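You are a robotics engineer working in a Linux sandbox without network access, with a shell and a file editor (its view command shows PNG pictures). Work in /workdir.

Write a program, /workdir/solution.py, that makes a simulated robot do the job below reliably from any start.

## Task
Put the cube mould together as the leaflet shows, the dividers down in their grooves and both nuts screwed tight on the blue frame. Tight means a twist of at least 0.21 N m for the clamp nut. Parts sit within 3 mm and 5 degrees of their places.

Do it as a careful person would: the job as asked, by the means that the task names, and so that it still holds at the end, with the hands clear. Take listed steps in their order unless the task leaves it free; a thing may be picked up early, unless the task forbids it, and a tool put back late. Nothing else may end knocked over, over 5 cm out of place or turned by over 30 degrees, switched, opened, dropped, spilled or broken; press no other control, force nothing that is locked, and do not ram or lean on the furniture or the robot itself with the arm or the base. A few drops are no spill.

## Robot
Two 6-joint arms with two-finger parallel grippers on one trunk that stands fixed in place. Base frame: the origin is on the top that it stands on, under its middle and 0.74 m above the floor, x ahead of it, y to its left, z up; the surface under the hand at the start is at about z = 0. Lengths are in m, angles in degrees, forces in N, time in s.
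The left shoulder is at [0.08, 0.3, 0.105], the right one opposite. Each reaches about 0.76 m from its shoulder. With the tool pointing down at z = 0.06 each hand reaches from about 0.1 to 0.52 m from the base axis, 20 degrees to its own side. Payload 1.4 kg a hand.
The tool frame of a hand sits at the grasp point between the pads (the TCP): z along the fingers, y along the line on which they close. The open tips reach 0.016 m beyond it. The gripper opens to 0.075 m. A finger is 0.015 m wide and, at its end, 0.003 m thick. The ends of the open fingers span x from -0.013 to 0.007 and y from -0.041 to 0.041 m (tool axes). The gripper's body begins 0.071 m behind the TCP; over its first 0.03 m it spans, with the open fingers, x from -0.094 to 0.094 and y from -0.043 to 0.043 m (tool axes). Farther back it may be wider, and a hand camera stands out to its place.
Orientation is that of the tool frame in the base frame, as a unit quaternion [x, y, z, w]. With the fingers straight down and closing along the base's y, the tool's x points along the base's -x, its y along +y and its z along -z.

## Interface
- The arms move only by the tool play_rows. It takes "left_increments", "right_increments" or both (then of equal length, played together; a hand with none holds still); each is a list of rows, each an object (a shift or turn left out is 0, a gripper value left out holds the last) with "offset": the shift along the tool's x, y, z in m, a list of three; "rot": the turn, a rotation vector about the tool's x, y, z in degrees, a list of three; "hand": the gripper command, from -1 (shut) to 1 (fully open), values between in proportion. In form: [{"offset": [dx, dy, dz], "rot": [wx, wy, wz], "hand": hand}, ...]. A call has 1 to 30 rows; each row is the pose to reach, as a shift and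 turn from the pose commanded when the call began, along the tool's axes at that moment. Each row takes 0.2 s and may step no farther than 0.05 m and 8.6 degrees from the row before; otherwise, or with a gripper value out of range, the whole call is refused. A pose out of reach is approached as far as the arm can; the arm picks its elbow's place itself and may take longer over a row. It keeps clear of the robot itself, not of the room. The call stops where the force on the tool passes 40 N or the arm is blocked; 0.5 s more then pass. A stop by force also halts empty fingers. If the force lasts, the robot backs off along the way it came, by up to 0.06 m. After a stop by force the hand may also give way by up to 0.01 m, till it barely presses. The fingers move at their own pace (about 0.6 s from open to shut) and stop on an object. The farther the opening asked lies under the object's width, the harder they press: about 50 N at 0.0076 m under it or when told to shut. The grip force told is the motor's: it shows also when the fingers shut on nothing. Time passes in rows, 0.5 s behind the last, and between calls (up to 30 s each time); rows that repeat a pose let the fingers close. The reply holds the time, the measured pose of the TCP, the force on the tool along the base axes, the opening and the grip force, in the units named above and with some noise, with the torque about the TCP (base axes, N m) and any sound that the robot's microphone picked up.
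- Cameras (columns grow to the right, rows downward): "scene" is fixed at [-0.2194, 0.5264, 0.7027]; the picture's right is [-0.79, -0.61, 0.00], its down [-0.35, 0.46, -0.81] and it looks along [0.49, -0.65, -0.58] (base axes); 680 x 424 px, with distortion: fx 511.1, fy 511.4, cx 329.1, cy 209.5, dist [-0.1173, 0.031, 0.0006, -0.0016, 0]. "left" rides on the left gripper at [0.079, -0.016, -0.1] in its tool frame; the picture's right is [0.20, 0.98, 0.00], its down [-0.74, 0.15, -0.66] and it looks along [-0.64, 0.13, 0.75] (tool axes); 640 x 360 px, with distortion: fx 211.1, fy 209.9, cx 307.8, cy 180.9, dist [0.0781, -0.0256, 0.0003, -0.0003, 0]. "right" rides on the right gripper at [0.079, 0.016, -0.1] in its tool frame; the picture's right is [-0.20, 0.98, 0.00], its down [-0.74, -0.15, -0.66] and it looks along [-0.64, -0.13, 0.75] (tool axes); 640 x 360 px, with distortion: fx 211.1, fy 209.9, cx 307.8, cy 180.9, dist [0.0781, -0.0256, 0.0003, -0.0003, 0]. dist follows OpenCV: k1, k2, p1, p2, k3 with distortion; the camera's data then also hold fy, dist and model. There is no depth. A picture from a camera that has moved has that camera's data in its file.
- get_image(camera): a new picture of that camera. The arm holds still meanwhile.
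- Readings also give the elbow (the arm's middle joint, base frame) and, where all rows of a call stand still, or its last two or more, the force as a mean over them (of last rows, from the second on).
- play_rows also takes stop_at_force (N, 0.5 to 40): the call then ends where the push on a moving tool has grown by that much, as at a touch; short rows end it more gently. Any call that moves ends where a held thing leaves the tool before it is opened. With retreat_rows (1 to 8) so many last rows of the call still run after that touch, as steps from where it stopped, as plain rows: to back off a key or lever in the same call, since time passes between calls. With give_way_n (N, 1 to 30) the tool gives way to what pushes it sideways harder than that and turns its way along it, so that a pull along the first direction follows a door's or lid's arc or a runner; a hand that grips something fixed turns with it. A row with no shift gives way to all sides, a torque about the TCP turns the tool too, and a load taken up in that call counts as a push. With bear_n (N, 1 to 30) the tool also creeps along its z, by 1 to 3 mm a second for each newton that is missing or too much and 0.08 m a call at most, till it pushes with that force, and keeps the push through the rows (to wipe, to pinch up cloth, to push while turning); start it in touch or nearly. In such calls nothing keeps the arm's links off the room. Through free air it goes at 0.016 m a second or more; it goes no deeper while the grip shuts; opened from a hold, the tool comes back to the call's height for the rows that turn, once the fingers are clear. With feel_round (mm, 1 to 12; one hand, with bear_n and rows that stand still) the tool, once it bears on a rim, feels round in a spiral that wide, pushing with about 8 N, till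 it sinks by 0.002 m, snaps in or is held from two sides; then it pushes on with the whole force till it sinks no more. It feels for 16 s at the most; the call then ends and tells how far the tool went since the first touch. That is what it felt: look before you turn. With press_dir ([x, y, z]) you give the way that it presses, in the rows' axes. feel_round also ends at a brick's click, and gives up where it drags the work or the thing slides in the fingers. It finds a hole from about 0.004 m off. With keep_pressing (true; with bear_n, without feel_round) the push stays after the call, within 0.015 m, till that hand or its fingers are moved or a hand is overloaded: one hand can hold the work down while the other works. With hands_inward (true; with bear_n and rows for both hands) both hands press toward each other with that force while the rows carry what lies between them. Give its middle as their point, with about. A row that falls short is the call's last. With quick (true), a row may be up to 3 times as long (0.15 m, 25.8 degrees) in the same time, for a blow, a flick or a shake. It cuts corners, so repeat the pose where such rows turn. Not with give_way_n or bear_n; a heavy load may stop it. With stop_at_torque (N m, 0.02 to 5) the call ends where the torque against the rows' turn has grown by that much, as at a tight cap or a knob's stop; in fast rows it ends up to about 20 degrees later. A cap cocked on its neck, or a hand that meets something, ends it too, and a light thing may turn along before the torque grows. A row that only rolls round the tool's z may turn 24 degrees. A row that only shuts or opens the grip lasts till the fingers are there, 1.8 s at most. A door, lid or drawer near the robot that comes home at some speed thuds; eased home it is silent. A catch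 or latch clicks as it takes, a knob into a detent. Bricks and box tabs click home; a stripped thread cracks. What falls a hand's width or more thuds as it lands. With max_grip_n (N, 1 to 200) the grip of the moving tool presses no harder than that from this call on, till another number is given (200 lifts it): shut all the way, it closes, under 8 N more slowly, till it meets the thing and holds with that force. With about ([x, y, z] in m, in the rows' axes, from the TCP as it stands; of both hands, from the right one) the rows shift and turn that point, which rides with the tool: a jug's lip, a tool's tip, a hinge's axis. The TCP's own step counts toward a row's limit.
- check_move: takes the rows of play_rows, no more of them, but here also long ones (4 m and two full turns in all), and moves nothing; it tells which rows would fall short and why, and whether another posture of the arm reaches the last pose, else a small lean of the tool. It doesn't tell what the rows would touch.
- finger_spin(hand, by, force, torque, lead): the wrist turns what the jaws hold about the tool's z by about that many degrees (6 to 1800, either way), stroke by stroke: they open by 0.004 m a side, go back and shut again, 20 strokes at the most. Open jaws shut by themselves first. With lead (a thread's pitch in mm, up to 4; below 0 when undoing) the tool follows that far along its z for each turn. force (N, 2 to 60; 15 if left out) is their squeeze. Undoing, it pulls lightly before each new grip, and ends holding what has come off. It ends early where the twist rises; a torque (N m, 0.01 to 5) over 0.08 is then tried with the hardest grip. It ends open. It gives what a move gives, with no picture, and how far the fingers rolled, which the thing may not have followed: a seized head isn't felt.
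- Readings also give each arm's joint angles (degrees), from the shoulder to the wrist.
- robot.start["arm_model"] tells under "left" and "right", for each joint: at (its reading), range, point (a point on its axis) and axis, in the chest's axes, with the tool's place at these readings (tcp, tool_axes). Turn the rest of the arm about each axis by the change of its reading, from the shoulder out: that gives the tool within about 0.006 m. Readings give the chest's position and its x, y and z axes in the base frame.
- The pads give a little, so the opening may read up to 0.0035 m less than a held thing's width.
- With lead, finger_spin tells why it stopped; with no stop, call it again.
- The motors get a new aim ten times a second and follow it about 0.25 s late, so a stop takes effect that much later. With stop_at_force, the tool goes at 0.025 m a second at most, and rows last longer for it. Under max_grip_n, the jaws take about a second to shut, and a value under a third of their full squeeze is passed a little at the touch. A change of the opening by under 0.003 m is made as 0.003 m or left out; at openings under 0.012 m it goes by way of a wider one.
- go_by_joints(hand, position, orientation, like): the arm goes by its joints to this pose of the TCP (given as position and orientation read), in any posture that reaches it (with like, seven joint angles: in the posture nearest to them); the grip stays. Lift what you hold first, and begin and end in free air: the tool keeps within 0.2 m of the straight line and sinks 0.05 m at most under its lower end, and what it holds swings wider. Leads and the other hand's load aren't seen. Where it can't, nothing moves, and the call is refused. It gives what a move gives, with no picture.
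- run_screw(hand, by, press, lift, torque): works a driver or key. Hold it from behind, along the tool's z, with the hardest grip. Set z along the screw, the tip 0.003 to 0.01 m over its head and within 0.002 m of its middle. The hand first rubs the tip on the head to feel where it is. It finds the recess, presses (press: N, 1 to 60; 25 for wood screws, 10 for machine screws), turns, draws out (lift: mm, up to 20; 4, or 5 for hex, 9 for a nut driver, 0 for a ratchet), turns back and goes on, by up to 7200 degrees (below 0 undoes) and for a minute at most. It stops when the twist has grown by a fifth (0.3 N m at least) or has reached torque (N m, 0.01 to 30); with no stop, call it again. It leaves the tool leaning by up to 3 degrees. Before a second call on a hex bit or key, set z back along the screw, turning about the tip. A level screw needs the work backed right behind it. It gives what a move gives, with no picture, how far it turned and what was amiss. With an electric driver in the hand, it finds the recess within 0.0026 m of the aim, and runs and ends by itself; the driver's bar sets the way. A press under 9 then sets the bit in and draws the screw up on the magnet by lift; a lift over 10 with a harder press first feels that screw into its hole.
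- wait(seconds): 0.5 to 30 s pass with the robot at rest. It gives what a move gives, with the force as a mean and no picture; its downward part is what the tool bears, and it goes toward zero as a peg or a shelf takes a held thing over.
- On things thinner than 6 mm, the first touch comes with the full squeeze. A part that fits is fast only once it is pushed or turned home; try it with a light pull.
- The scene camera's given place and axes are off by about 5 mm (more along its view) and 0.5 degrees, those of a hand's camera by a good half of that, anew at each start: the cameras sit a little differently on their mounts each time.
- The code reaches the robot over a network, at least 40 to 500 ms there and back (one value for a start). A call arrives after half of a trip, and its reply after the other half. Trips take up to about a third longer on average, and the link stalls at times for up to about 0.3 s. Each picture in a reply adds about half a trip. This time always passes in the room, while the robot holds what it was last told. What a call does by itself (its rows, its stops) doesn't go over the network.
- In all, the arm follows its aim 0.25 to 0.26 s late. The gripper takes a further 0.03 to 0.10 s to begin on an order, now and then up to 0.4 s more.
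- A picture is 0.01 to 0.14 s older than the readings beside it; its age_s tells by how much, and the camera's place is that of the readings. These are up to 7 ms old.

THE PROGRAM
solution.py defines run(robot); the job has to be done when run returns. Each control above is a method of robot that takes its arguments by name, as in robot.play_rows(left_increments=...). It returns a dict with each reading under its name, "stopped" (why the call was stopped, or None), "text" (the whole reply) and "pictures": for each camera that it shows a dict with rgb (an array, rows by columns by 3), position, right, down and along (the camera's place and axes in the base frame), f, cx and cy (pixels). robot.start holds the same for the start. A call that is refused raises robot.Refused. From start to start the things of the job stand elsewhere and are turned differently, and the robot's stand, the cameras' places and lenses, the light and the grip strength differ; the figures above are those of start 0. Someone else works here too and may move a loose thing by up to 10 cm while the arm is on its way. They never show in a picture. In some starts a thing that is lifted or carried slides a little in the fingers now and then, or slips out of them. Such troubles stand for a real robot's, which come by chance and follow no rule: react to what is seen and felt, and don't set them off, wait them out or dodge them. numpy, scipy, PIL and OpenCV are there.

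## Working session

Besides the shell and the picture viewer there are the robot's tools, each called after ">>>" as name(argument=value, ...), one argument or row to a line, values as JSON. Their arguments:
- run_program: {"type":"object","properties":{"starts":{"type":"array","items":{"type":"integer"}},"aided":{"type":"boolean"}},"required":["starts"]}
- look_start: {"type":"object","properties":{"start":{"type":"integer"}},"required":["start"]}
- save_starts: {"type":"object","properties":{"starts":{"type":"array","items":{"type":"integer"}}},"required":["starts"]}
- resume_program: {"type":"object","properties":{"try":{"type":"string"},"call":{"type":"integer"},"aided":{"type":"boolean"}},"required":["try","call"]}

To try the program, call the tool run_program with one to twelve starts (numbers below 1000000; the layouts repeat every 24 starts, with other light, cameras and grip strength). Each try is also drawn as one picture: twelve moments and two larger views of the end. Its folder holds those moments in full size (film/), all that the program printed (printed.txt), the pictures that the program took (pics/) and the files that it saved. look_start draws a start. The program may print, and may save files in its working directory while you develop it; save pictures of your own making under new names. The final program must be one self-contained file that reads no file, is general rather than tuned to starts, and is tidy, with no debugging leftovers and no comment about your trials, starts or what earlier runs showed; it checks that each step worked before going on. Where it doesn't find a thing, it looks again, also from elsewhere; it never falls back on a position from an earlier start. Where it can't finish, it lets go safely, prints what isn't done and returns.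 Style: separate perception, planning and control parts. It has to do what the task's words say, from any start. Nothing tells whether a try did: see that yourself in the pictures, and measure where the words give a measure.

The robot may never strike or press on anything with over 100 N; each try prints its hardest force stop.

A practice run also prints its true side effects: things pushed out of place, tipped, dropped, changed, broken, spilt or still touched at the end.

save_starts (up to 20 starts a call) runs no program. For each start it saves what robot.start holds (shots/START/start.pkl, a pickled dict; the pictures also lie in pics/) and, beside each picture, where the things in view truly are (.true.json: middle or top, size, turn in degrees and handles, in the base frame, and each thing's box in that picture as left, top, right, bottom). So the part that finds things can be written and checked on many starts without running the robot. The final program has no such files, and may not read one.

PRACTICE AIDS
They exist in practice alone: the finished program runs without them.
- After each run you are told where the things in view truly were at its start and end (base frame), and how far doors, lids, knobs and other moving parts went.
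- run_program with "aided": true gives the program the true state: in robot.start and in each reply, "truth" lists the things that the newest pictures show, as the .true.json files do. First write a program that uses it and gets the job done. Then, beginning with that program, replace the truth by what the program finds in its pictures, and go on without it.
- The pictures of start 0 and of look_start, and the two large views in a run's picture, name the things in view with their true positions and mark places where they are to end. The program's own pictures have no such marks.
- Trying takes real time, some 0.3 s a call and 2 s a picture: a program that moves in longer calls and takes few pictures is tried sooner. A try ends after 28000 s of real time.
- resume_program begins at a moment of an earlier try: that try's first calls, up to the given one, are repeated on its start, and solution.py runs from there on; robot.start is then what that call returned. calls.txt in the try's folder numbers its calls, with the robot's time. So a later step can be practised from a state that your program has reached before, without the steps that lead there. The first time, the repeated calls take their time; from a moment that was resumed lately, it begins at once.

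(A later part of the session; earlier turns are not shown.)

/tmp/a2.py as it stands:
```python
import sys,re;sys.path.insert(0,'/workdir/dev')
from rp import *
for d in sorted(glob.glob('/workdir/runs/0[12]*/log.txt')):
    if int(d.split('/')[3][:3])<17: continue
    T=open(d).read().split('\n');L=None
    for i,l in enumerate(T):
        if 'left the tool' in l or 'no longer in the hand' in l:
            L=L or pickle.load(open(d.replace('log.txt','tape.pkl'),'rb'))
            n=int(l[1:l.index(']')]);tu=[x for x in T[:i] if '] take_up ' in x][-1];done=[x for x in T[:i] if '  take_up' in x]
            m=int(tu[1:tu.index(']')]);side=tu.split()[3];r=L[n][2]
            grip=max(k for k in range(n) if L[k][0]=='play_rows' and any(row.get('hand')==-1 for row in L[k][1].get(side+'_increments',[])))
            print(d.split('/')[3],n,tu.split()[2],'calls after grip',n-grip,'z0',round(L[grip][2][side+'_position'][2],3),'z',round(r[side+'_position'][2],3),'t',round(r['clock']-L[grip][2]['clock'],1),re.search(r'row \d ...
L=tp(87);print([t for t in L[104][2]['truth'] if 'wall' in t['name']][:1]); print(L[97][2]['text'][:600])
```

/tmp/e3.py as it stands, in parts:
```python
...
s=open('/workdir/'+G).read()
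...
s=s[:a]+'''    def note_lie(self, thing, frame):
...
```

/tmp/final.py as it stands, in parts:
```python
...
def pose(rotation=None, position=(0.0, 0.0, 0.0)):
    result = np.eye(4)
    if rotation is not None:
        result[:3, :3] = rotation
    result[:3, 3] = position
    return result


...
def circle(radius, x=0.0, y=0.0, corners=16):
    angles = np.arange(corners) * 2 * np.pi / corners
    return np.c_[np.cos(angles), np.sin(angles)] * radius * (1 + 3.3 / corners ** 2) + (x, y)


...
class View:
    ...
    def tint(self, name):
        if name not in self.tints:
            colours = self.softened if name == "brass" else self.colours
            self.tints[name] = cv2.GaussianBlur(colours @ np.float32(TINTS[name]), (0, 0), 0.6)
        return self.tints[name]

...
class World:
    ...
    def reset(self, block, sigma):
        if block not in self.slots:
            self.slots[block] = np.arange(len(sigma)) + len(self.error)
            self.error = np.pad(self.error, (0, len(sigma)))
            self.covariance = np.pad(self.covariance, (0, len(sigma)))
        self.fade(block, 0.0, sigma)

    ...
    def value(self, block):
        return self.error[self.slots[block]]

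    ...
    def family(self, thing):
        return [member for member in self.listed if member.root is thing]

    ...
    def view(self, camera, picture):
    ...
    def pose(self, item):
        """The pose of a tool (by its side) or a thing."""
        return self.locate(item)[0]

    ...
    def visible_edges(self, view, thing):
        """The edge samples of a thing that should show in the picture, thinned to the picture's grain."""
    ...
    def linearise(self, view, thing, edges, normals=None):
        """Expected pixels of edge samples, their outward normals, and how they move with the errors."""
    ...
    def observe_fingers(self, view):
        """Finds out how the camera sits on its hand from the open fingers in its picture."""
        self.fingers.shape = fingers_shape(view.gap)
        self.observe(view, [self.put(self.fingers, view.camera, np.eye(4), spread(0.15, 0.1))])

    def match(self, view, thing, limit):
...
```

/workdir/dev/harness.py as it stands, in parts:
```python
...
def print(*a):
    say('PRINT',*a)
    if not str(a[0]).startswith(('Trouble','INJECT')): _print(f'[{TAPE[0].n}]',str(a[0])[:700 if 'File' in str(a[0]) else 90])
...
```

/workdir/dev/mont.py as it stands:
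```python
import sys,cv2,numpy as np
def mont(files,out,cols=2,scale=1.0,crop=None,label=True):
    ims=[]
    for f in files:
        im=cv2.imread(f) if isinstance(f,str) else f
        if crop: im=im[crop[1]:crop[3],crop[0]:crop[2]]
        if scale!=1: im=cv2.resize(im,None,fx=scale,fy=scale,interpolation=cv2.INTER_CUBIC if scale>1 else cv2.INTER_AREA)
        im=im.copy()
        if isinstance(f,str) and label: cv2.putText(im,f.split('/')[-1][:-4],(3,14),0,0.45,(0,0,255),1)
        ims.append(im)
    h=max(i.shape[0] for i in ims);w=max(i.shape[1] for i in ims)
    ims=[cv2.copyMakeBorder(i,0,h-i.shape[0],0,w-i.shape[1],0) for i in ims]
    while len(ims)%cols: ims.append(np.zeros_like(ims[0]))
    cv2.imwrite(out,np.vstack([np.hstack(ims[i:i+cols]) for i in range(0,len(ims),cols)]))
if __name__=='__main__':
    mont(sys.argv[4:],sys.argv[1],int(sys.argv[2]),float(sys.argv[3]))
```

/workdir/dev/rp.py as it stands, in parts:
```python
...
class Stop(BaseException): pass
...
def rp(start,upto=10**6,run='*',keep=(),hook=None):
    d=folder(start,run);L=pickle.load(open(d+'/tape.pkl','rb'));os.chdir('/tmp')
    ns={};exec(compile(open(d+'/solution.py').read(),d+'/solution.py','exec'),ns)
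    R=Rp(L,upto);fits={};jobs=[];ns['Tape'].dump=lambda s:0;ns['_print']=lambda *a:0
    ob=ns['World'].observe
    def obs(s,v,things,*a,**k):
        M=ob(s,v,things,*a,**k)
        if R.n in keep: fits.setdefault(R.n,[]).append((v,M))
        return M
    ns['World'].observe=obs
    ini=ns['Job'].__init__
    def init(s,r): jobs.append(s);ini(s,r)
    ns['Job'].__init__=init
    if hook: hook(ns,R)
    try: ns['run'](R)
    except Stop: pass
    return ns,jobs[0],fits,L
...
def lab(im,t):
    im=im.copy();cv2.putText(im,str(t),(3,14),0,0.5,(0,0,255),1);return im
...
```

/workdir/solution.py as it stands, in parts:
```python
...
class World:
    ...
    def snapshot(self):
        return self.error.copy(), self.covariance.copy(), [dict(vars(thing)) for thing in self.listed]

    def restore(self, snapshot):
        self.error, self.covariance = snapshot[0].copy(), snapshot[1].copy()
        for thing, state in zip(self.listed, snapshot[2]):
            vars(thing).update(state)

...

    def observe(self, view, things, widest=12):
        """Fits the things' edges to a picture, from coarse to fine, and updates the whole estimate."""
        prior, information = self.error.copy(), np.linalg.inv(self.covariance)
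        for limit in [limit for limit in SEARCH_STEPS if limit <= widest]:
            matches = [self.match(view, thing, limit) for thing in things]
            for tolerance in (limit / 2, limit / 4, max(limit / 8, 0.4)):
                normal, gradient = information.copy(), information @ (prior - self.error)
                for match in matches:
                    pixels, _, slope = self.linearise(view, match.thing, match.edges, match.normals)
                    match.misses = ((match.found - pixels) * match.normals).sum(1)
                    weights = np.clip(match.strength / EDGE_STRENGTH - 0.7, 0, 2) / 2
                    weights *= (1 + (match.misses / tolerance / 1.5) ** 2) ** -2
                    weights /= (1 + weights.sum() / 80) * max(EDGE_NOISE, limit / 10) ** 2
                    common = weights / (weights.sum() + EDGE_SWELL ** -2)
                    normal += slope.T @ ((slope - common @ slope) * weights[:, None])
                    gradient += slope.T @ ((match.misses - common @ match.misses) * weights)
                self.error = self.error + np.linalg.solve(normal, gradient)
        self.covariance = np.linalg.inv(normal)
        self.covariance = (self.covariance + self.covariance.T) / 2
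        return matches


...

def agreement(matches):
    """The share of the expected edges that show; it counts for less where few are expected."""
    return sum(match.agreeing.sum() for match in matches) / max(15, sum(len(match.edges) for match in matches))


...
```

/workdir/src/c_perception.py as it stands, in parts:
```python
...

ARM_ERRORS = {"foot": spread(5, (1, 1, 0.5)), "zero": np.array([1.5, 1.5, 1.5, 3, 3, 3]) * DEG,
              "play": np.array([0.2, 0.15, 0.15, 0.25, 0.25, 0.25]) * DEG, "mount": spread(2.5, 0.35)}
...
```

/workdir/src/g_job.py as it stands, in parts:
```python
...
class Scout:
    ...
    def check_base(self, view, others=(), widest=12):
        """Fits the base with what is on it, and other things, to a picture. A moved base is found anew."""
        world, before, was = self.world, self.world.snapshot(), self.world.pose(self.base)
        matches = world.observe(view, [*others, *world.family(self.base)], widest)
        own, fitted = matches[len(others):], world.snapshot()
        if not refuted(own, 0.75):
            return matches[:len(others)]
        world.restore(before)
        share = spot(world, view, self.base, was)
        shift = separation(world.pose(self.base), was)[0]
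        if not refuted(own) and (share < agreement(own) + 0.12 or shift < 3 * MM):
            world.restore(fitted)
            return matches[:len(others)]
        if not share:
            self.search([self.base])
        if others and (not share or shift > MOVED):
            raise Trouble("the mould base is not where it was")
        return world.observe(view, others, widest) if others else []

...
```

View /workdir/pics/m.png

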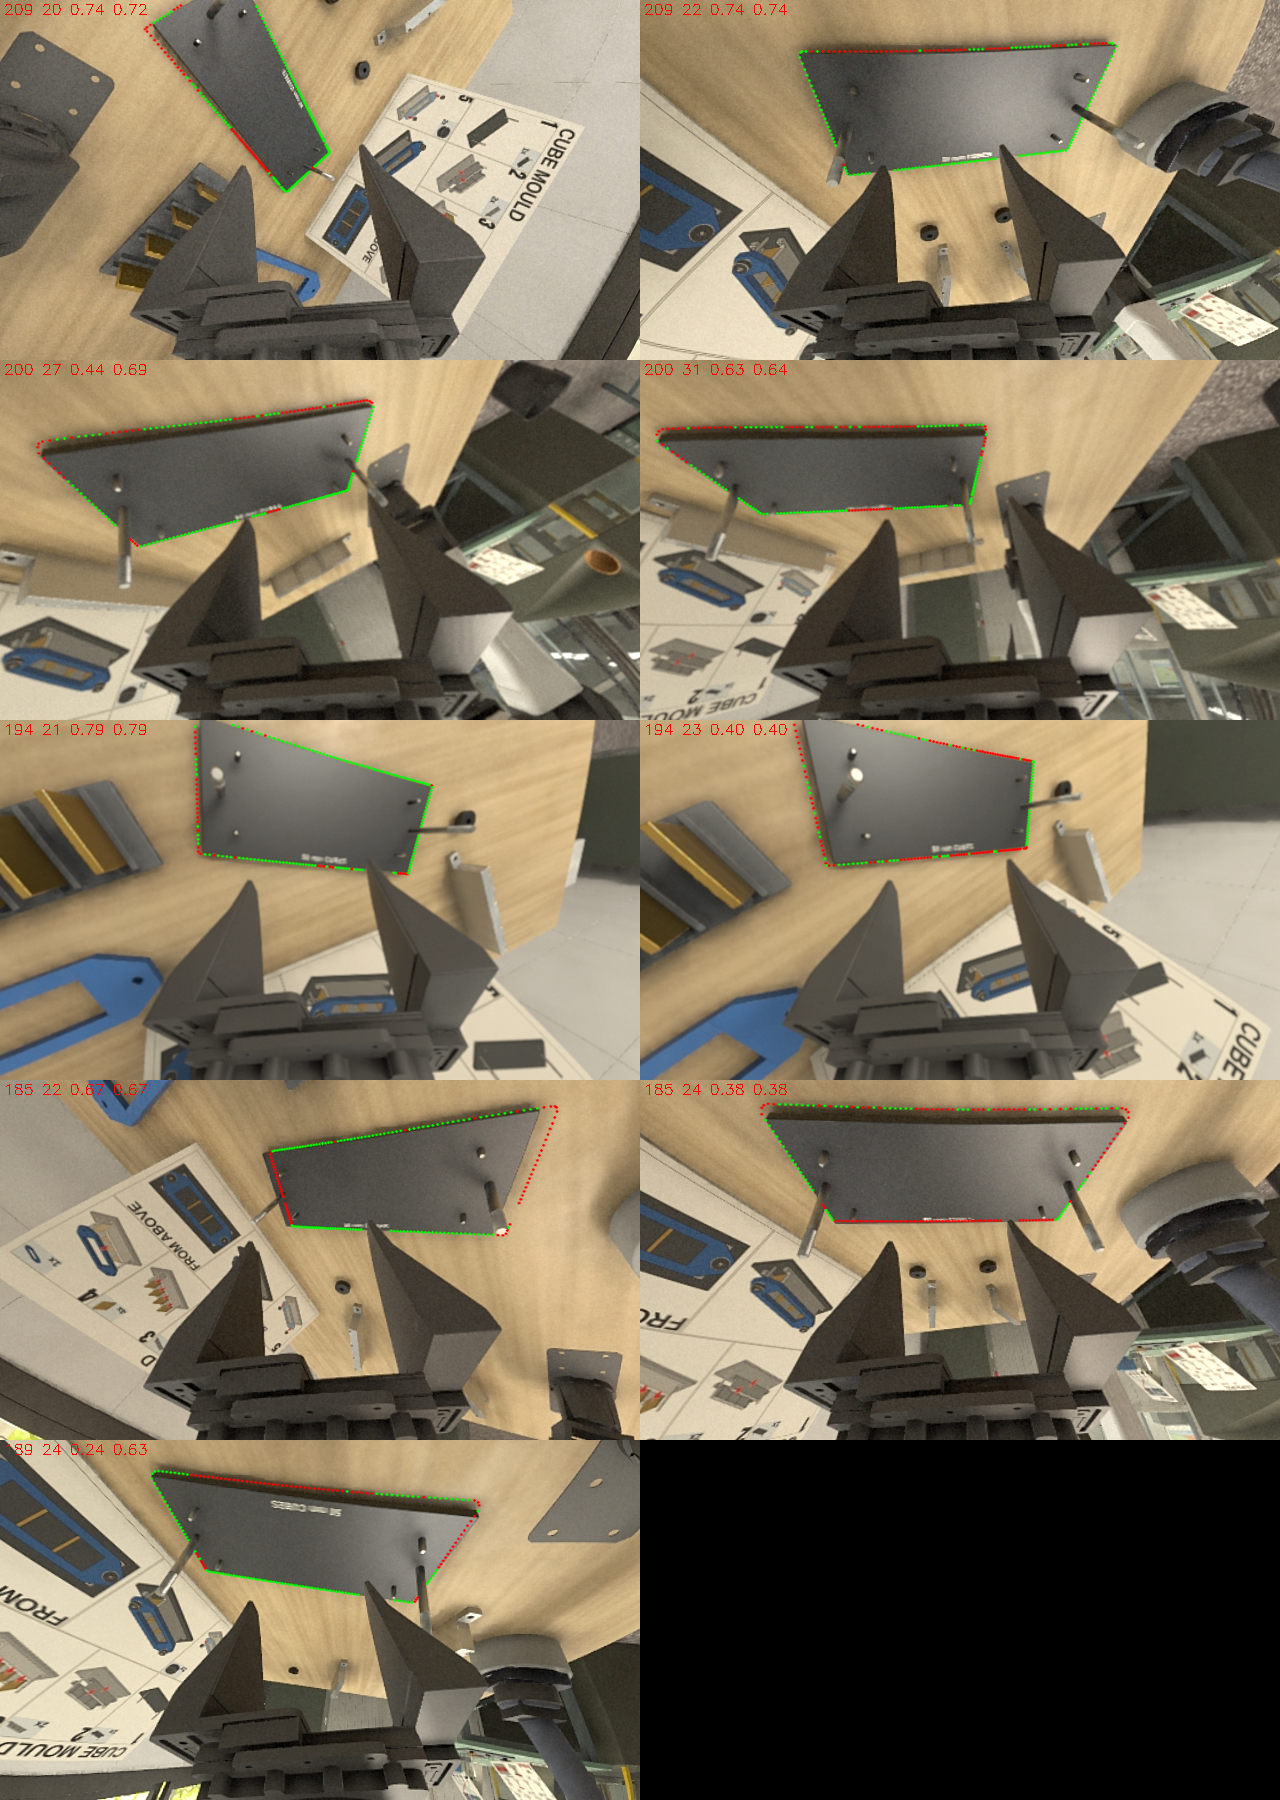

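```bash
cd /workdir; export OMP_NUM_THREADS=1; cat > /tmp/b.py <<'E'
import sys;sys.path.insert(0,'/workdir/dev')
from rp import *
np.set_printoptions(precision=1,suppress=True,linewidth=200)
def one(d):
    run,st=os.path.basename(d).split('_start');st=int(st);out=[];rec=[]
    def hook(ns,R):
        cal=ns['Scout'].calibrate;cb=ns['Scout'].check_base;S={}
        def calibrate(s,side):
            S['n']=0;S['on']=True;cal(s,side);S['on']=False
            out.append(f"z{s.world.value((side,'zero'))*57.3} f{s.world.value((side,'foot'))[:3]*1000} | ")
            if side=='right': raise Stop()
        def check_base(s,view,others=(),widest=12):
            w=s.world
            if not S.get('on'): return cb(s,view,others,widest)
            rec.append((view,dict(w.joints),dict(w.gaps)))
            e=w.visible_edges(view,s.base);p0,n0,sl=w.linearise(view,s.base,e);sg=np.sqrt(((sl@w.covariance)*sl).sum(1))
            r=cb(s,view,others,widest)
            if S['n']==0:
                p1=w.linearise(view,s.base,e,n0)[0];dd=np.abs(((p1-p0)*n0).sum(1))
                out.append(f'{view.camera[0]} {dd.max():.0f}px/{sg.max():.0f} ')
            S['n']+=1
            return r
        ns['Scout'].calibrate=calibrate;ns['Scout'].check_base=check_base
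    rp(st,100,run,hook=hook)
    print(st,''.join(out),flush=True)
for a in sys.argv[1:]:
    for d in sorted(glob.glob('/workdir/runs/'+a)): one(d)
E
(python3 /tmp/b.py '036_start*' > /tmp/o1 2>&1 & python3 /tmp/b.py '035_start*' > /tmp/o2 2>&1; wait); cat /tmp/o1 /tmp/o2; grep -n "MOUNT\b\|^FOOT\|^MOUNT" src/*.py | head -20
```

```text
120078 l 9px/36 z[ 0.69  0.2  -0.48  1.   -1.45 -4.06] f[-1.87 -0.74 -0.04] | r 30px/35 z[ 0.39 -0.6   0.77  2.73 -1.35 -0.75] f[ 5.23 -2.93  1.16] | 
144104 l 14px/34 z[ 0.42  0.48  0.    0.78  1.22 -0.2 ] f[ 3.35 -0.39 -2.04] | r 18px/38 z[ 0.01 -0.36 -0.08 -0.45 -2.02 -2.4 ] f[-0.18  0.09 -1.18] | 
168130 l 5px/35 z[-0.37 -0.26  0.49 -0.24  1.51 -0.51] f[-0.24 -1.89  2.05] | r 33px/34 z[-0.64  0.14 -0.12  3.16  0.08  2.14] f[ 3.18 -1.49  1.61] | 
192156 l 31px/42 z[ 1.02  0.87 -0.22  1.89 -0.89 -1.4 ] f[0.55 0.5  1.96] | r 10px/35 z[ 0.13  0.3  -0.58 -2.08  1.01  1.08] f[-5.04 -2.47  0.52] | 
216182 l 14px/32 z[-0.2   0.28 -0.15  1.92  0.76  0.01] f[2.   0.15 1.77] | r 26px/52 z[-0.5   0.67 -0.46  1.5   0.03  0.53] f[-0.79 -2.39  1.38] | 
240208 l 21px/37 z[-0.31  0.29  0.23  1.44  2.28  0.86] f[ 0.99 -0.5   0.89] | r 22px/35 z[-0.48  0.41 -0.11  1.77 -1.04 -2.07] f[ 0.16 -0.62  2.1 ] | 
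264234 l 11px/35 z[-0.08  0.85  0.34 -0.58  0.53 -2.07] f[ 1.14 -0.22  3.  ] | r 8px/34 z[-0.71  0.62 -0.42 -0.32  1.41  0.14] f[-0.33 -1.09  0.8 ] | 
288260 l 15px/33 z[ 0.26  0.23 -0.37 -0.98  0.27 -3.46] f[-4.83 -0.6  -1.47] | r 12px/35 z[ 0.11  0.53 -0.12 -1.67  0.58 -1.2 ] f[-1.97 -1.97  1.52] | 
312286 l 11px/32 z[ 0.69  0.07  0.05 -0.05  0.05 -3.23] f[-3.75 -0.84  0.67] | r 17px/42 z[ 0.64  0.04  0.19  1.95 -1.22  0.89] f[ 4.76 -0.85  2.49] | 
48000 l 21px/39 z[-0.3   0.21  0.33  2.39  1.9   4.12] f[3.47 1.11 1.3 ] | r 9px/38 z[ 0.27  0.07 -0.49 -0.29 -1.06 -1.14] f[-2.79 -1.07 -0.66] | 
72026 l 11px/28 z[ 0.78 -0.28 -0.11 -1.18 -1.49 -0.57] f[-1.81 -3.64  1.79] | r 15px/32 z[ 0.28 -0.74  0.51 -3.61 -1.06  0.98] f[-4.95 -0.06 -1.11] | 
96052 l 12px/30 z[ 1.24 -0.19  0.01 -0.71 -1.88  1.65] f[-4.08  0.29  0.01] | r 13px/31 z[ 1.64  1.2   0.08 -0.97 -1.5  -3.66] f[ 0.1  -0.17  8.2 ] | 
204 l 18px/42 z[ 0.77  0.34  0.    2.17 -1.26 -0.8 ] f[ 0.99 -0.08 -0.69] | r 12px/35 z[ 0.09 -0.42 -0.47 -1.65  1.06  1.09] f[-5.93 -2.94 -0.57] | 
205 l 35px/41 z[-0.19  0.84 -1.99 -3.88  0.7   0.04] f[-6.3  -0.54 -1.58] | r 56px/31 z[-0.39 -0.23 -0.8  -4.39 -1.55 -3.61] f[-3.04 -0.21 -1.31] | 
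206 l 12px/37 z[-0.06 -0.01 -0.01  2.06  1.1   0.1 ] f[ 0.93 -2.89  1.44] | r 15px/52 z[-0.24  0.81 -0.48  1.45 -0.02  0.58] f[-0.43 -2.61  1.47] | 
207 l 13px/33 z[ 0.51  0.09  0.35  0.6  -0.51 -1.29] f[2.31 0.04 0.68] | r 28px/37 z[-1.09  0.18  0.27  3.21  1.72  3.96] f[ 4.88 -0.92  1.64] | 
208 l 21px/36 z[-0.5   0.36  0.25  1.44  2.18  0.67] f[0.41 0.73 1.13] | r 17px/35 z[-0.51  0.3   0.29  1.57 -0.99 -2.33] f[-0.54  0.21  2.58] | 
209 l 18px/31 z[ 0.55 -0.44  0.31  3.23 -1.14 -3.94] f[ 0.9  -2.78 -0.45] | r 6px/36 z[-2.19 -2.57 -0.4  -1.13  0.14  3.72] f[-11.62   4.99  -5.24] | 
210 l 20px/35 z[ 0.49  1.15 -0.13 -0.2   0.64 -2.28] f[0.2  1.77 2.72] | r 16px/34 z[-0.56  0.59 -0.25 -0.39  1.48  0.26] f[1.97 0.5  1.11] | 
211 l 19px/35 z[ 0.25  0.14  0.59  0.29 -1.37 -2.69] f[-2.78  0.44  1.57] | r 12px/34 z[-0.45 -0.06  0.32  1.51  0.28  2.4 ] f[ 0.14 -0.69  0.38] | 
212 l 16px/34 z[-0.08  0.42 -0.36 -0.99  0.32 -3.74] f[-5.3   0.62 -0.75] | r 11px/34 z[-0.09  0.44 -0.32 -1.46  0.66 -1.57] f[-3.31 -1.23  1.09] | 
213 l 15px/33 z[ 0.54 -0.24  0.09  1.95  0.53 -0.36] f[ 0.09  0.06 -2.92] | r 13px/35 z[-0.64  0.23  0.18  1.15  2.44 -0.19] f[ 1.41 -2.97  0.38] | 
214 l 18px/35 z[-0.06  0.27  0.02 -0.15 -0.27 -3.11] f[ 1.9  -1.89  2.37] | r 19px/42 z[-0.06  0.07  0.32  2.04 -1.33  1.05] f[ 3.14 -1.59  1.61] | 
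215 l 23px/32 z[ 0.07  0.62 -0.03 -0.59  1.51  1.61] f[ 1.16 -1.67  2.04] | r 36px/37 z[-0.14 -0.43  0.48  3.77  0.08  2.76] f[ 8.34 -2.18  0.56] | 
src/b_models.py:6:FOOT = {"left": np.array([0.06, 0.3, 0.0]), "right": np.array([0.06, -0.3, 0.0])}
src/b_models.py:25:MOUNT = {"left": camera_mount(1), "right": camera_mount(-1)}
src/b_models.py:94:    camera = balls([apply(MOUNT[side], (0, 0, -0.008))], 0.02)
src/c_perception.py:214:            view.joints = arm_joints(camera, view.told @ inverse(MOUNT[camera]))
src/c_perception.py:263:            block, told = (view.camera, "mount"), tool @ MOUNT[view.camera]
src/e_planning.py:145:    mount = MOUNT[side]
src/g_job.py:233:            eye = arm_frames(side, joints)[-1] @ MOUNT[side]
```

```bash
cd /workdir; export OMP_NUM_THREADS=1; grep -n "TINTS\|OUTLINE" src/a_geometry.py src/b_models.py | head -20; sed -n '/^TINTS/,/^def wall/p' src/b_models.py | head -120
```

```text
src/b_models.py:125:TINTS = {"dark": (-0.75, -0.45, 0.2), "steel": (-0.9, -0.3, 1.2), "blue": (-0.95, -0.1, 0.75),
src/b_models.py:128:TINT_NAMES = list(TINTS)
src/b_models.py:129:OUTLINE, CREASE, ALWAYS = range(3)
src/b_models.py:132:def rim(outline, height, facing, tint, mode=OUTLINE, step=3 * MM):
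src/b_models.py:136:    the mode. An OUTLINE counts only where it borders the background, a CREASE wherever the face shows.
src/b_models.py:152:    return np.array([[*corner, z, *Z, *before, *after, TINT_NAMES.index(tint), OUTLINE]
TINTS = {"dark": (-0.75, -0.45, 0.2), "steel": (-0.9, -0.3, 1.2), "blue": (-0.95, -0.1, 0.75),
         "brass": (0.9, 0.5, -1.4), "light": (0.7, 0.5, 0.0), "black": (-0.35, -0.4, -0.3),
         "paper": (-0.7, 0.0, 1.0)}
TINT_NAMES = list(TINTS)
OUTLINE, CREASE, ALWAYS = range(3)


def rim(outline, height, facing, tint, mode=OUTLINE, step=3 * MM):
    """Samples along the rim of a level face that faces up (1) or down (-1).

    A row holds the point, the rim's direction, the normals of the face and of the flank, the tint and
    the mode. An OUTLINE counts only where it borders the background, a CREASE wherever the face shows.
    """
    rows = []
    for start, end in zip(outline, np.roll(outline, -1, axis=0)):
        along = unit(end - start)
        count = max(1, round(np.linalg.norm(end - start) / step))
        for share in (np.arange(count) + 0.5) / count:
            rows.append([*(start + share * (end - start)), height, *along, 0, 0, 0, facing,
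                         along[1], -along[0], 0, TINT_NAMES.index(tint), mode])
    return np.array(rows)


def uprights(outline, bottom, top, tint, step=3 * MM):
    """Samples along the upright edges of a prism, in the form of rim()."""
    along = unit(np.roll(outline, -1, axis=0) - outline)
    normals = np.c_[along[:, 1], -along[:, 0], np.zeros(len(along))]
    return np.array([[*corner, z, *Z, *before, *after, TINT_NAMES.index(tint), OUTLINE]
                     for corner, before, after in zip(outline, np.roll(normals, 1, axis=0), normals)
                     for z in np.arange(bottom + step / 2, top, step)])


def carried(frame, edges):
    """Edge samples moved by a pose."""
    directions = edges[:, 3:12].reshape(-1, 3) @ frame[:3, :3].T
    return np.c_[apply(frame, edges[:, :3]), directions.reshape(-1, 9), edges[:, 12:]]


def silhouette(outline, bottom, top, tint, step=3 * MM):
    return np.vstack([rim(outline, top, 1, tint, step=step), rim(outline, bottom, -1, tint, step=step),
                      uprights(outline, bottom, top, tint, step)])


class Shape:
    """What is known of a kind of thing: its convex bodies and the edges that show in pictures."""

    def __init__(self, name, bodies, edges):
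        self.name = name
        self.solids = Solids(bodies)
        self.edges = np.vstack(edges)

    def balls(self):
        return balls(surface_points(self.solids.bodies, 9 * MM))

    def lying(self, roll, pitch):
        """The pose in which the thing lies on the table at the origin, turned by these degrees about x or y."""
        rotation = turn(np.array([roll, pitch, 0]) * DEG)
        lowest = (self.solids.corners @ rotation[2]).min()
        return pose(rotation, -rotation @ self.solids.centre * (1, 1, 0) - Z * lowest)

    def ground_point(self, frame):
        """The point of the table under the middle of the thing at this pose."""
        return apply(frame, self.solids.centre) * (1, 1, 0)

    def half_turns(self):
        """The thing as it is, and turned half round about each of its axes."""
        return [nudge(np.r_[0, 0, 0, axis * np.pi], self.solids.centre) for axis in (0 * Z, Z, X, Y)]


TABLE_SIZE = (0.8, 1.2)
PLATE, WALL_HEIGHT, FRAME_HEIGHT, NUT_HEIGHT = 0.012, 0.050, 0.012, 0.016
STUD_X, STUD_TOP, STUD_RADIUS = 0.120, 0.094, 0.004
PIN_X, PIN_Y, PIN_TOP = 0.107, 0.033, 0.028
WALL_WIDTH, WALL_END, LUG_END, LUG_HEIGHT = 0.016, 0.093, 0.115, 0.008
GROOVES, GROOVE_WIDTH, GROOVE_DEPTH = (-0.084, -0.028, 0.028, 0.084), 0.0072, 0.004
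DIVIDER_THICK, DIVIDER_WIDTH = 0.006, 0.057
SLOTS, SLOT_FLOOR = (-0.066, -0.022, 0.022, 0.066), 0.010
WINDOW_LENGTH, WINDOW_WIDTH, FRAME_WIDTH = 0.162, 0.050, 0.082
NUT_RADIUS, HUB_RADIUS, HUB_HEIGHT = 0.0143, 0.0075, 0.006
WALL_TOP = PLATE + WALL_HEIGHT
FRAME_TOP = WALL_TOP + FRAME_HEIGHT
THREAD_START, THREAD_PITCH = 0.0815, 0.00125


def base_shape():
    plate = rectangle(0.274, 0.116)
    studs = [prism(circle(STUD_RADIUS, x, corners=8), PLATE, STUD_TOP) for x in (-STUD_X, STUD_X)]
    pins = [prism(rectangle(0.006, 0.006, x, y), PLATE, PIN_TOP) for x in (-PIN_X, PIN_X) for y in (-PIN_Y, PIN_Y)]
    return Shape("base", [prism(plate, 0, PLATE)] + studs + pins, [silhouette(plate, 0.002, PLATE, "dark", 4 * MM)])


def wall_shape():
```

```bash
cd /workdir; export OMP_NUM_THREADS=1; cat > /tmp/a.py <<'E'
import sys,time,copy,inspect,textwrap;sys.path.insert(0,'/workdir/dev')
from rp import *
def one(d):
    run,st=os.path.basename(d).split('_start');st=int(st);out=[];S={}
    def hook(ns,R):
        W=ns['World'];src=open(d+'/solution.py').read()
        a=src.index('    def observe(self, view, things, widest=12):');b=src.index('        return matches\n',a)
        code=textwrap.dedent(src[a:b]+'        return matches\n').replace('def observe(self, view, things, widest=12)','def observe2(self, view, things, widest=12, start=0)').replace("    for limit in [","    self.error = self.error + start\n    for limit in [")
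        exec(code,ns);W.observe2=ns['observe2']
        cal=ns['Scout'].calibrate;cb=ns['Scout'].check_base;rng=np.random.default_rng(0)
        def calibrate(s,side):
            S['on']=side=='right';cal(s,side)
        def check_base(s,view,others=(),widest=12):
            if not S.get('on'): return cb(s,view,others,widest)
            w=s.world;before=w.snapshot();res=[]
            for wd in (35,22,12,7):
                w.restore(before);res.append(round(float(ns['agreement'](w.observe2(view,[s.base],wd))),2))
            best=(0,0);tr=[]
            for k in range(60):
                w.restore(before)
                start=best[1]+np.linalg.cholesky(w.covariance)@rng.standard_normal(len(w.error))*(k>0)*0.15
                sh=ns['agreement'](w.observe2(view,[s.base],(35,22,12,7)[k%4],start))
                if sh>best[0]:
                    dlt=w.error-before[0];best=(sh,dlt);tr.append(f'{k}:{sh:.2f}/{dlt@np.linalg.solve(before[1],dlt):.0f}')
            print(st,R.n,res,' '.join(tr),flush=True);raise Stop()
        ns['Scout'].calibrate=calibrate;ns['Scout'].check_base=check_base
    rp(st,100,run,hook=hook)
for a in sys.argv[1:]:
    for d in glob.glob('/workdir/runs/'+a): one(d)
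E
(python3 /tmp/a.py 036_start96052 036_start72026 036_start144104  035_start209  034_start201 034_start200 > /tmp/o1 2>&1 &
python3 /tmp/a.py 034_start194 031_start176 031_start177 031_start172 027_start152 027_start148 > /tmp/o2 2>&1 ; wait); cat /tmp/o1 /tmp/o2
```

```text
96052 20 [0.28, 0.3, 0.67, 0.67] 0:0.28/5 1:0.29/4 2:0.61/7 3:0.99/1
72026 21 [0.84, 0.84, 0.84, 0.24] 0:0.84/5 1:0.84/5 7:0.85/5 42:0.86/5
144104 20 [0.7, 0.71, 0.71, 0.81] 0:0.70/5 1:0.72/5 22:0.74/11 31:0.95/2
209 20 [0.74, 0.73, 0.73, 0.73] 0:0.74/21 15:0.74/21 26:1.00/3
201 21 [0.49, 0.47, 0.48, 0.47] 0:0.49/7 37:0.50/7
200 25 [0.5, 0.49, 0.92, 0.94] 0:0.50/4 3:0.93/6 19:0.94/6 26:0.94/6 43:0.95/6
194 21 [0.79, 0.79, 0.78, 0.67] 0:0.79/3 5:0.80/3
176 20 [0.27, 0.26, 0.62, 0.84] 0:0.27/5 1:0.28/5 2:0.62/4 3:0.63/3 19:0.96/3
177 20 [0.5, 0.48, 0.5, 0.69] 0:0.50/7 4:0.51/7 26:0.52/7
172 20 [0.67, 0.63, 0.59, 0.37] 0:0.67/3 1:0.68/2 14:0.69/3 37:0.70/3 55:1.00/2
152 32 [0.8, 0.8, 0.8, 0.81] 0:0.80/3 1:0.80/3
148 20 [0.4, 0.52, 0.56, 0.52] 0:0.40/4 1:0.54/5 2:0.62/5 19:0.62/3 31:0.99/2
```

```bash
cd /workdir; export OMP_NUM_THREADS=1; cat > /tmp/a.py <<'E'
import sys,time,copy,inspect,textwrap;sys.path.insert(0,'/workdir/dev')
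from rp import *
ims=[]
def one(d):
    run,st=os.path.basename(d).split('_start');st=int(st);out=[];S={}
    def hook(ns,R):
        cal=ns['Scout'].calibrate;cb=ns['Scout'].check_base
        def calibrate(s,side):
            S['on']=side=='right';cal(s,side)
        def check_base(s,view,others=(),widest=12):
            if not S.get('on'): return cb(s,view,others,widest)
            w=s.world;m=w.match(view,s.base,35);px=w.linearise(view,s.base,m.edges)[0]
            t=view.tint('dark');im=cv2.cvtColor(np.clip((t+1.3)*190,0,255).astype(np.uint8),cv2.COLOR_GRAY2BGR)
            im=cv2.resize(im,None,fx=2,fy=2,interpolation=cv2.INTER_CUBIC)
            for p,f in zip(px,m.found):
                cv2.circle(im,tuple((p*2+.5).astype(int)),1,(255,0,0),-1);cv2.circle(im,tuple((f*2+.5).astype(int)),1,(0,0,255),-1)
            M=w.observe(view,[s.base],35)
            for p in w.linearise(view,s.base,M[0].edges)[0]: cv2.circle(im,tuple((p*2+.5).astype(int)),1,(0,200,0),-1)
            c=(px.mean(0)*2).astype(int);x0=int(np.clip(c[0]-350,0,580));y0=int(np.clip(c[1]-220,0,280))
            ims.append(lab(np.ascontiguousarray(im[y0:y0+440,x0:x0+700]),st));raise Stop()
        ns['Scout'].calibrate=calibrate;ns['Scout'].check_base=check_base
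    rp(st,100,run,hook=hook)
for a in sys.argv[1:]:
    for d in glob.glob('/workdir/runs/'+a): one(d)
mont(ims,'/workdir/pics/m.png',2)
E
python3 /tmp/a.py 036_start96052 034_start201 035_start209 034_start194
```

```text
(no output)
```

View /workdir/pics/m.png

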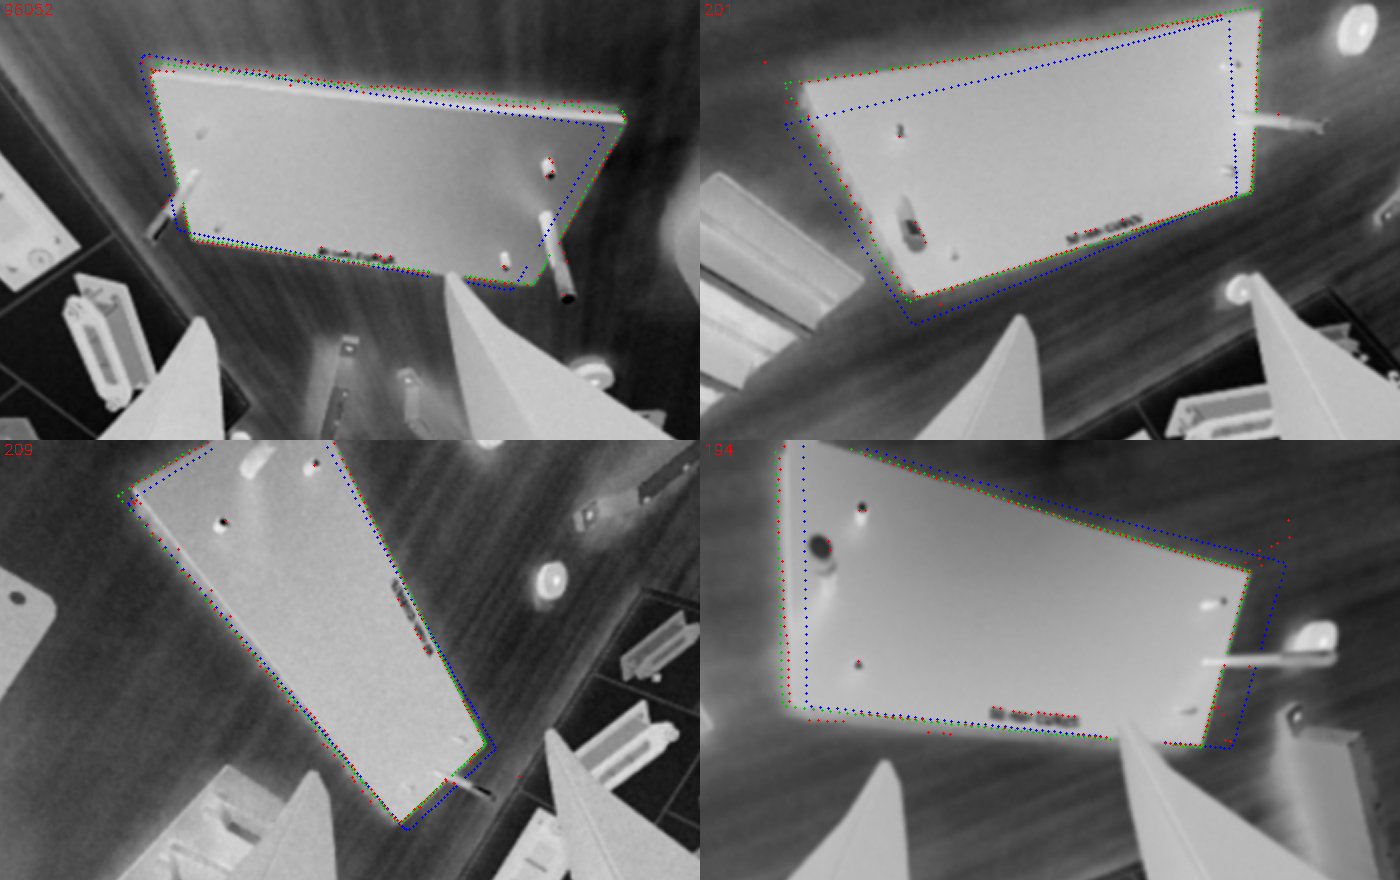

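```bash
cd /workdir; export OMP_NUM_THREADS=1; python3 - <<'E'
s=open('/tmp/a.py').read()
s=s.replace("t=view.tint('dark');im=cv2.cvtColor(np.clip((t+1.3)*190,0,255)","c_=cv2.GaussianBlur(view.colours,(0,0),0.8);t=(c_[...,2]-c_[...,0])/(c_.mean(2)+0.05);im=cv2.cvtColor(np.clip((t+0.4)*220,0,255)")
s=s.replace("cv2.circle(im,tuple((p*2+.5).astype(int)),1,(255,0,0),-1);cv2.circle(im,tuple((f*2+.5).astype(int)),1,(0,0,255),-1)","pass")
open('/tmp/a2.py','w').write(s)
E
python3 /tmp/a2.py 036_start96052 034_start201 035_start209 034_start194
```

```text
(no output)
```

View /workdir/pics/m.png

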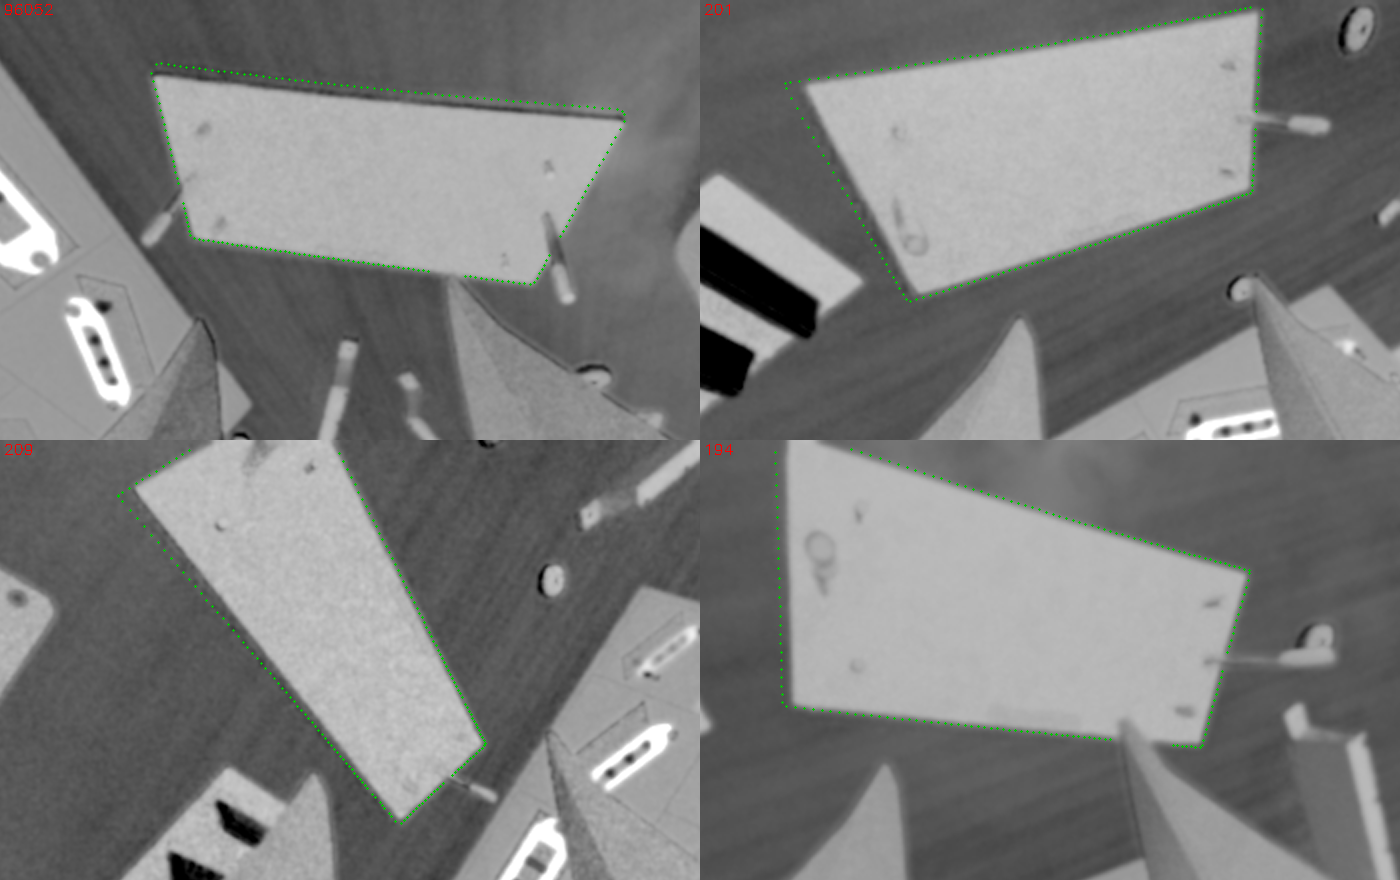

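```bash
cd /workdir; export OMP_NUM_THREADS=1; cat > /tmp/pt.py <<'E'
import sys,time,copy,inspect,textwrap;sys.path.insert(0,'/workdir/dev')
from rp import *
F={'on':False,'lim':4}
def patch(ns):
    ns['TINTS']['grey']=(-1,0,1);ns['TINT_NAMES'].append('grey')
    V,W,B=ns['View'],ns['World'],ns['BASE'];tint=V.tint;match=W.match
    def t(s,name):
        if name=='grey' and name not in s.tints:
            c=cv2.GaussianBlur(s.colours,(0,0),0.8);s.tints[name]=(c[...,2]-c[...,0])/(c.mean(2)+0.05)
        return tint(s,name)
    V.tint=t
    rough=ns['rim'](ns['rectangle'](0.274,0.116),0.012,1,'grey',ns['CREASE'],0.004);fine=B.edges
    def m(s,v,th,limit):
        if F['on'] and th.shape is B and limit>F['lim']: B.edges=rough
        try: return match(s,v,th,limit)
        finally: B.edges=fine
    W.match=m
E
cat > /tmp/a.py <<'E'
import sys;sys.path.insert(0,'/tmp')
from pt import *
def one(d):
    run,st=os.path.basename(d).split('_start');st=int(st);out=[];S={}
    def hook(ns,R):
        patch(ns)
        cal=ns['Scout'].calibrate;cb=ns['Scout'].check_base
        def calibrate(s,side):
            if 'w' not in S: S['w']=s.world.snapshot()
            S['on']=True;cal(s,side);S['on']=False
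            if side=='right':
                S['z']=s.world.value((side,'zero'))*57.3;s.world.restore(S['w']);S['z2']=s.world.value((side,'zero'))*57.3
                raise Stop()
        def check_base(s,view,others=(),widest=12):
            if not S.get('on'): return cb(s,view,others,widest)
            w=s.world;keep=w.snapshot()
            e,c,th=S['w'];w.restore((e,c,keep[2]));vars(s.base).update(th[w.listed.index(s.base)])
            w.reset((view.camera,'play'),ns['ARM_ERRORS']['play'])
            F['on']=True;new=ns['agreement'](w.observe(view,[s.base],widest));F['on']=False
            w.observe_fingers(view);S['w']=w.snapshot()
            w.restore(keep);old=ns['agreement'](w.observe(view,[s.base],widest));w.restore(keep)
            out.append((old,new))
            return cb(s,view,others,widest)
        ns['Scout'].calibrate=calibrate;ns['Scout'].check_base=check_base
    rp(st,100,run,hook=hook)
    print(run,st,len(out),' '.join(f'{i}:{o:.2f}>{n:.2f}' for i,(o,n) in enumerate(out) if min(o,n)<0.9),flush=True)
for a in sys.argv[1:]:
    for d in sorted(glob.glob('/workdir/runs/'+a)): one(d)
E
(python3 /tmp/a.py '036_start*' '032_start*' '027_start*' > /tmp/o1 2>&1 &
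python3 /tmp/a.py '035_start*' '034_start*' '031_start*' > /tmp/o2 2>&1 ; wait); cat /tmp/o1 /tmp/o2 | awk 'NF>3'; cat /tmp/o1 /tmp/o2 | wc -l
```

```text
036 144104 8 4:0.70>0.95 5:0.28>0.95
036 192156 8 7:0.70>0.69
036 72026 8 4:0.84>0.85 5:0.34>0.89 6:0.46>0.94
036 96052 8 4:0.28>0.99 6:0.88>1.00 7:0.85>0.88
032 180 8 6:0.88>0.88
032 185 8 5:0.67>0.92 6:0.38>0.83
032 189 8 6:0.24>0.77
027 145 8 3:0.85>0.86
027 147 8 1:0.89>0.89
027 148 8 4:0.40>0.99 6:0.10>0.96
027 152 8 2:0.83>0.82 4:0.80>0.97 5:0.39>1.00 7:0.68>0.99
027 153 8 4:0.54>0.96
027 154 8 4:0.23>0.96
027 155 8 3:0.88>0.88
035 204 8 5:0.85>0.84 7:0.58>0.58
035 206 8 7:0.91>0.89
035 209 8 4:0.74>1.00 5:0.74>0.75 6:0.66>0.93
035 213 8 6:0.40>0.71
034 193 8 2:0.87>0.88
034 194 8 4:0.79>0.78 5:0.40>0.91
034 197 8 2:0.88>0.89
034 200 8 4:0.50>0.94 5:0.44>0.94 7:0.63>0.67
034 201 8 4:0.49>0.94
031 170 8 5:0.37>0.93
031 172 8 4:0.67>1.00 7:0.30>0.85
031 176 8 4:0.27>0.96 5:0.24>0.94
031 177 8 4:0.50>0.98
72
```

```bash
cd /workdir; export OMP_NUM_THREADS=1; cat > /tmp/a.py <<'E'
import sys;sys.path.insert(0,'/tmp')
from pt import *
def one(d):
    run,st=os.path.basename(d).split('_start');st=int(st);out=[];S={'n':0}
    def hook(ns,R):
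        patch(ns);cb=ns['Scout'].check_base
        def check_base(s,view,others=(),widest=12):
            w=s.world;keep=w.snapshot();res=[]
            for on in (False,True):
                F['on']=on;M=w.observe(view,[*others,*w.family(s.base)],widest);F['on']=False
                res.append((ns['agreement'](M),ns['inverse'](w.pose(s.base))@w.pose(view.camera) if view.camera!='scene' else w.pose(s.base)));w.restore(keep)
            sh=ns['separation'](res[0][1],res[1][1])[0]*1000;S['n']+=1
            if R.n>45 and (abs(res[0][0]-res[1][0])>0.06 or sh>0.5): out.append(f'[{R.n}]{res[0][0]:.2f}>{res[1][0]:.2f}/{sh:.1f}')
            return cb(s,view,others,widest)
        ns['Scout'].check_base=check_base
    try: rp(st,10**6,run,hook=hook)
    except Exception as e: out.append(repr(e))
    print(run,st,S['n'],' '.join(out),flush=True)
for a in sys.argv[1:]:
    for d in sorted(glob.glob('/workdir/runs/'+a)): one(d)
E
(python3 /tmp/a.py '036_start*' > /tmp/o1 2>&1 &
python3 /tmp/a.py '035_start*' > /tmp/o2 2>&1 ; wait); cat /tmp/o1 /tmp/o2
```

```text
Still running in the background as job /tmp/bash_jobs.1000/f94d277e45c3 (pid 15505).
```

```bash
cd /workdir; sed -n 118,130p src/b_models.py; grep -n "visible_edges\|\.edges" src/*.py | cut -c1-170; cat dev/mk.sh dev/ed.py
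```

```text
# ======================================================================================
# Models: the things
# ======================================================================================

# Mixes of red, green and blue, each counted against the table's wood, in which a thing stands out.
TINTS = {"dark": (-0.75, -0.45, 0.2), "steel": (-0.9, -0.3, 1.2), "blue": (-0.95, -0.1, 0.75),
         "brass": (0.9, 0.5, -1.4), "light": (0.7, 0.5, 0.0), "black": (-0.35, -0.4, -0.3),
         "paper": (-0.7, 0.0, 1.0)}
TINT_NAMES = list(TINTS)
OUTLINE, CREASE, ALWAYS = range(3)

src/b_models.py:174:        self.edges = np.vstack(edges)
src/c_perception.py:119:        self.thing, self.edges, self.normals, self.found, self.strength = thing, edges, normals, found, strength
src/c_perception.py:128:        return self.agreeing.mean() if len(self.edges) else 0.0
src/c_perception.py:293:    def visible_edges(self, view, thing):
src/c_perception.py:296:        edges, eye = thing.shape.edges, apply(inverse(frame), camera[:3, 3])
src/c_perception.py:334:        edges = self.visible_edges(view, thing)
src/c_perception.py:352:                    pixels, _, slope = self.linearise(view, match.thing, match.edges, match.normals)
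src/d_search.py:177:    return sum(match.agreeing.sum() for match in matches) / max(15, sum(len(match.edges) for match in matches))
src/d_search.py:182:    return sum(len(match.edges) for match in matches) >= 10 and agreement(matches) < least
src/d_search.py:187:    eye, points = world.locate_camera(view)[0], apply(world.pose(thing), some(thing.shape.edges[:, :3], 60))
src/g_job.py:73:        return apply(self.world.pose(thing), some(thing.shape.edges[:, :3], 30))
#!/bin/bash
cd /workdir; for f in src/*.py; do cat $f; echo; echo; done | python3 -c "import sys,re;print(re.sub(r\"\\n{4,}\",\"\\n\\n\\n\",sys.stdin.read()).rstrip())" > /tmp/final.py; cat /tmp/final.py dev/harness.py "$@" > solution.py; python3 -c "import ast;ast.parse(open('solution.py').read())"
def sub(f,a,b,n=1):
    f='/workdir/'+f;s=open(f).read();assert s.count(a)>=1,(f,a);open(f,'w').write(s.replace(a,b) if n==0 else s.replace(a,b,n))
A,B,C,D,P,F,G,H='src/a_geometry.py','src/b_models.py','src/c_perception.py','src/d_search.py','src/e_planning.py','src/f_arm.py','src/g_job.py','dev/harness.py'
T='src/d_tfallen.py'
```

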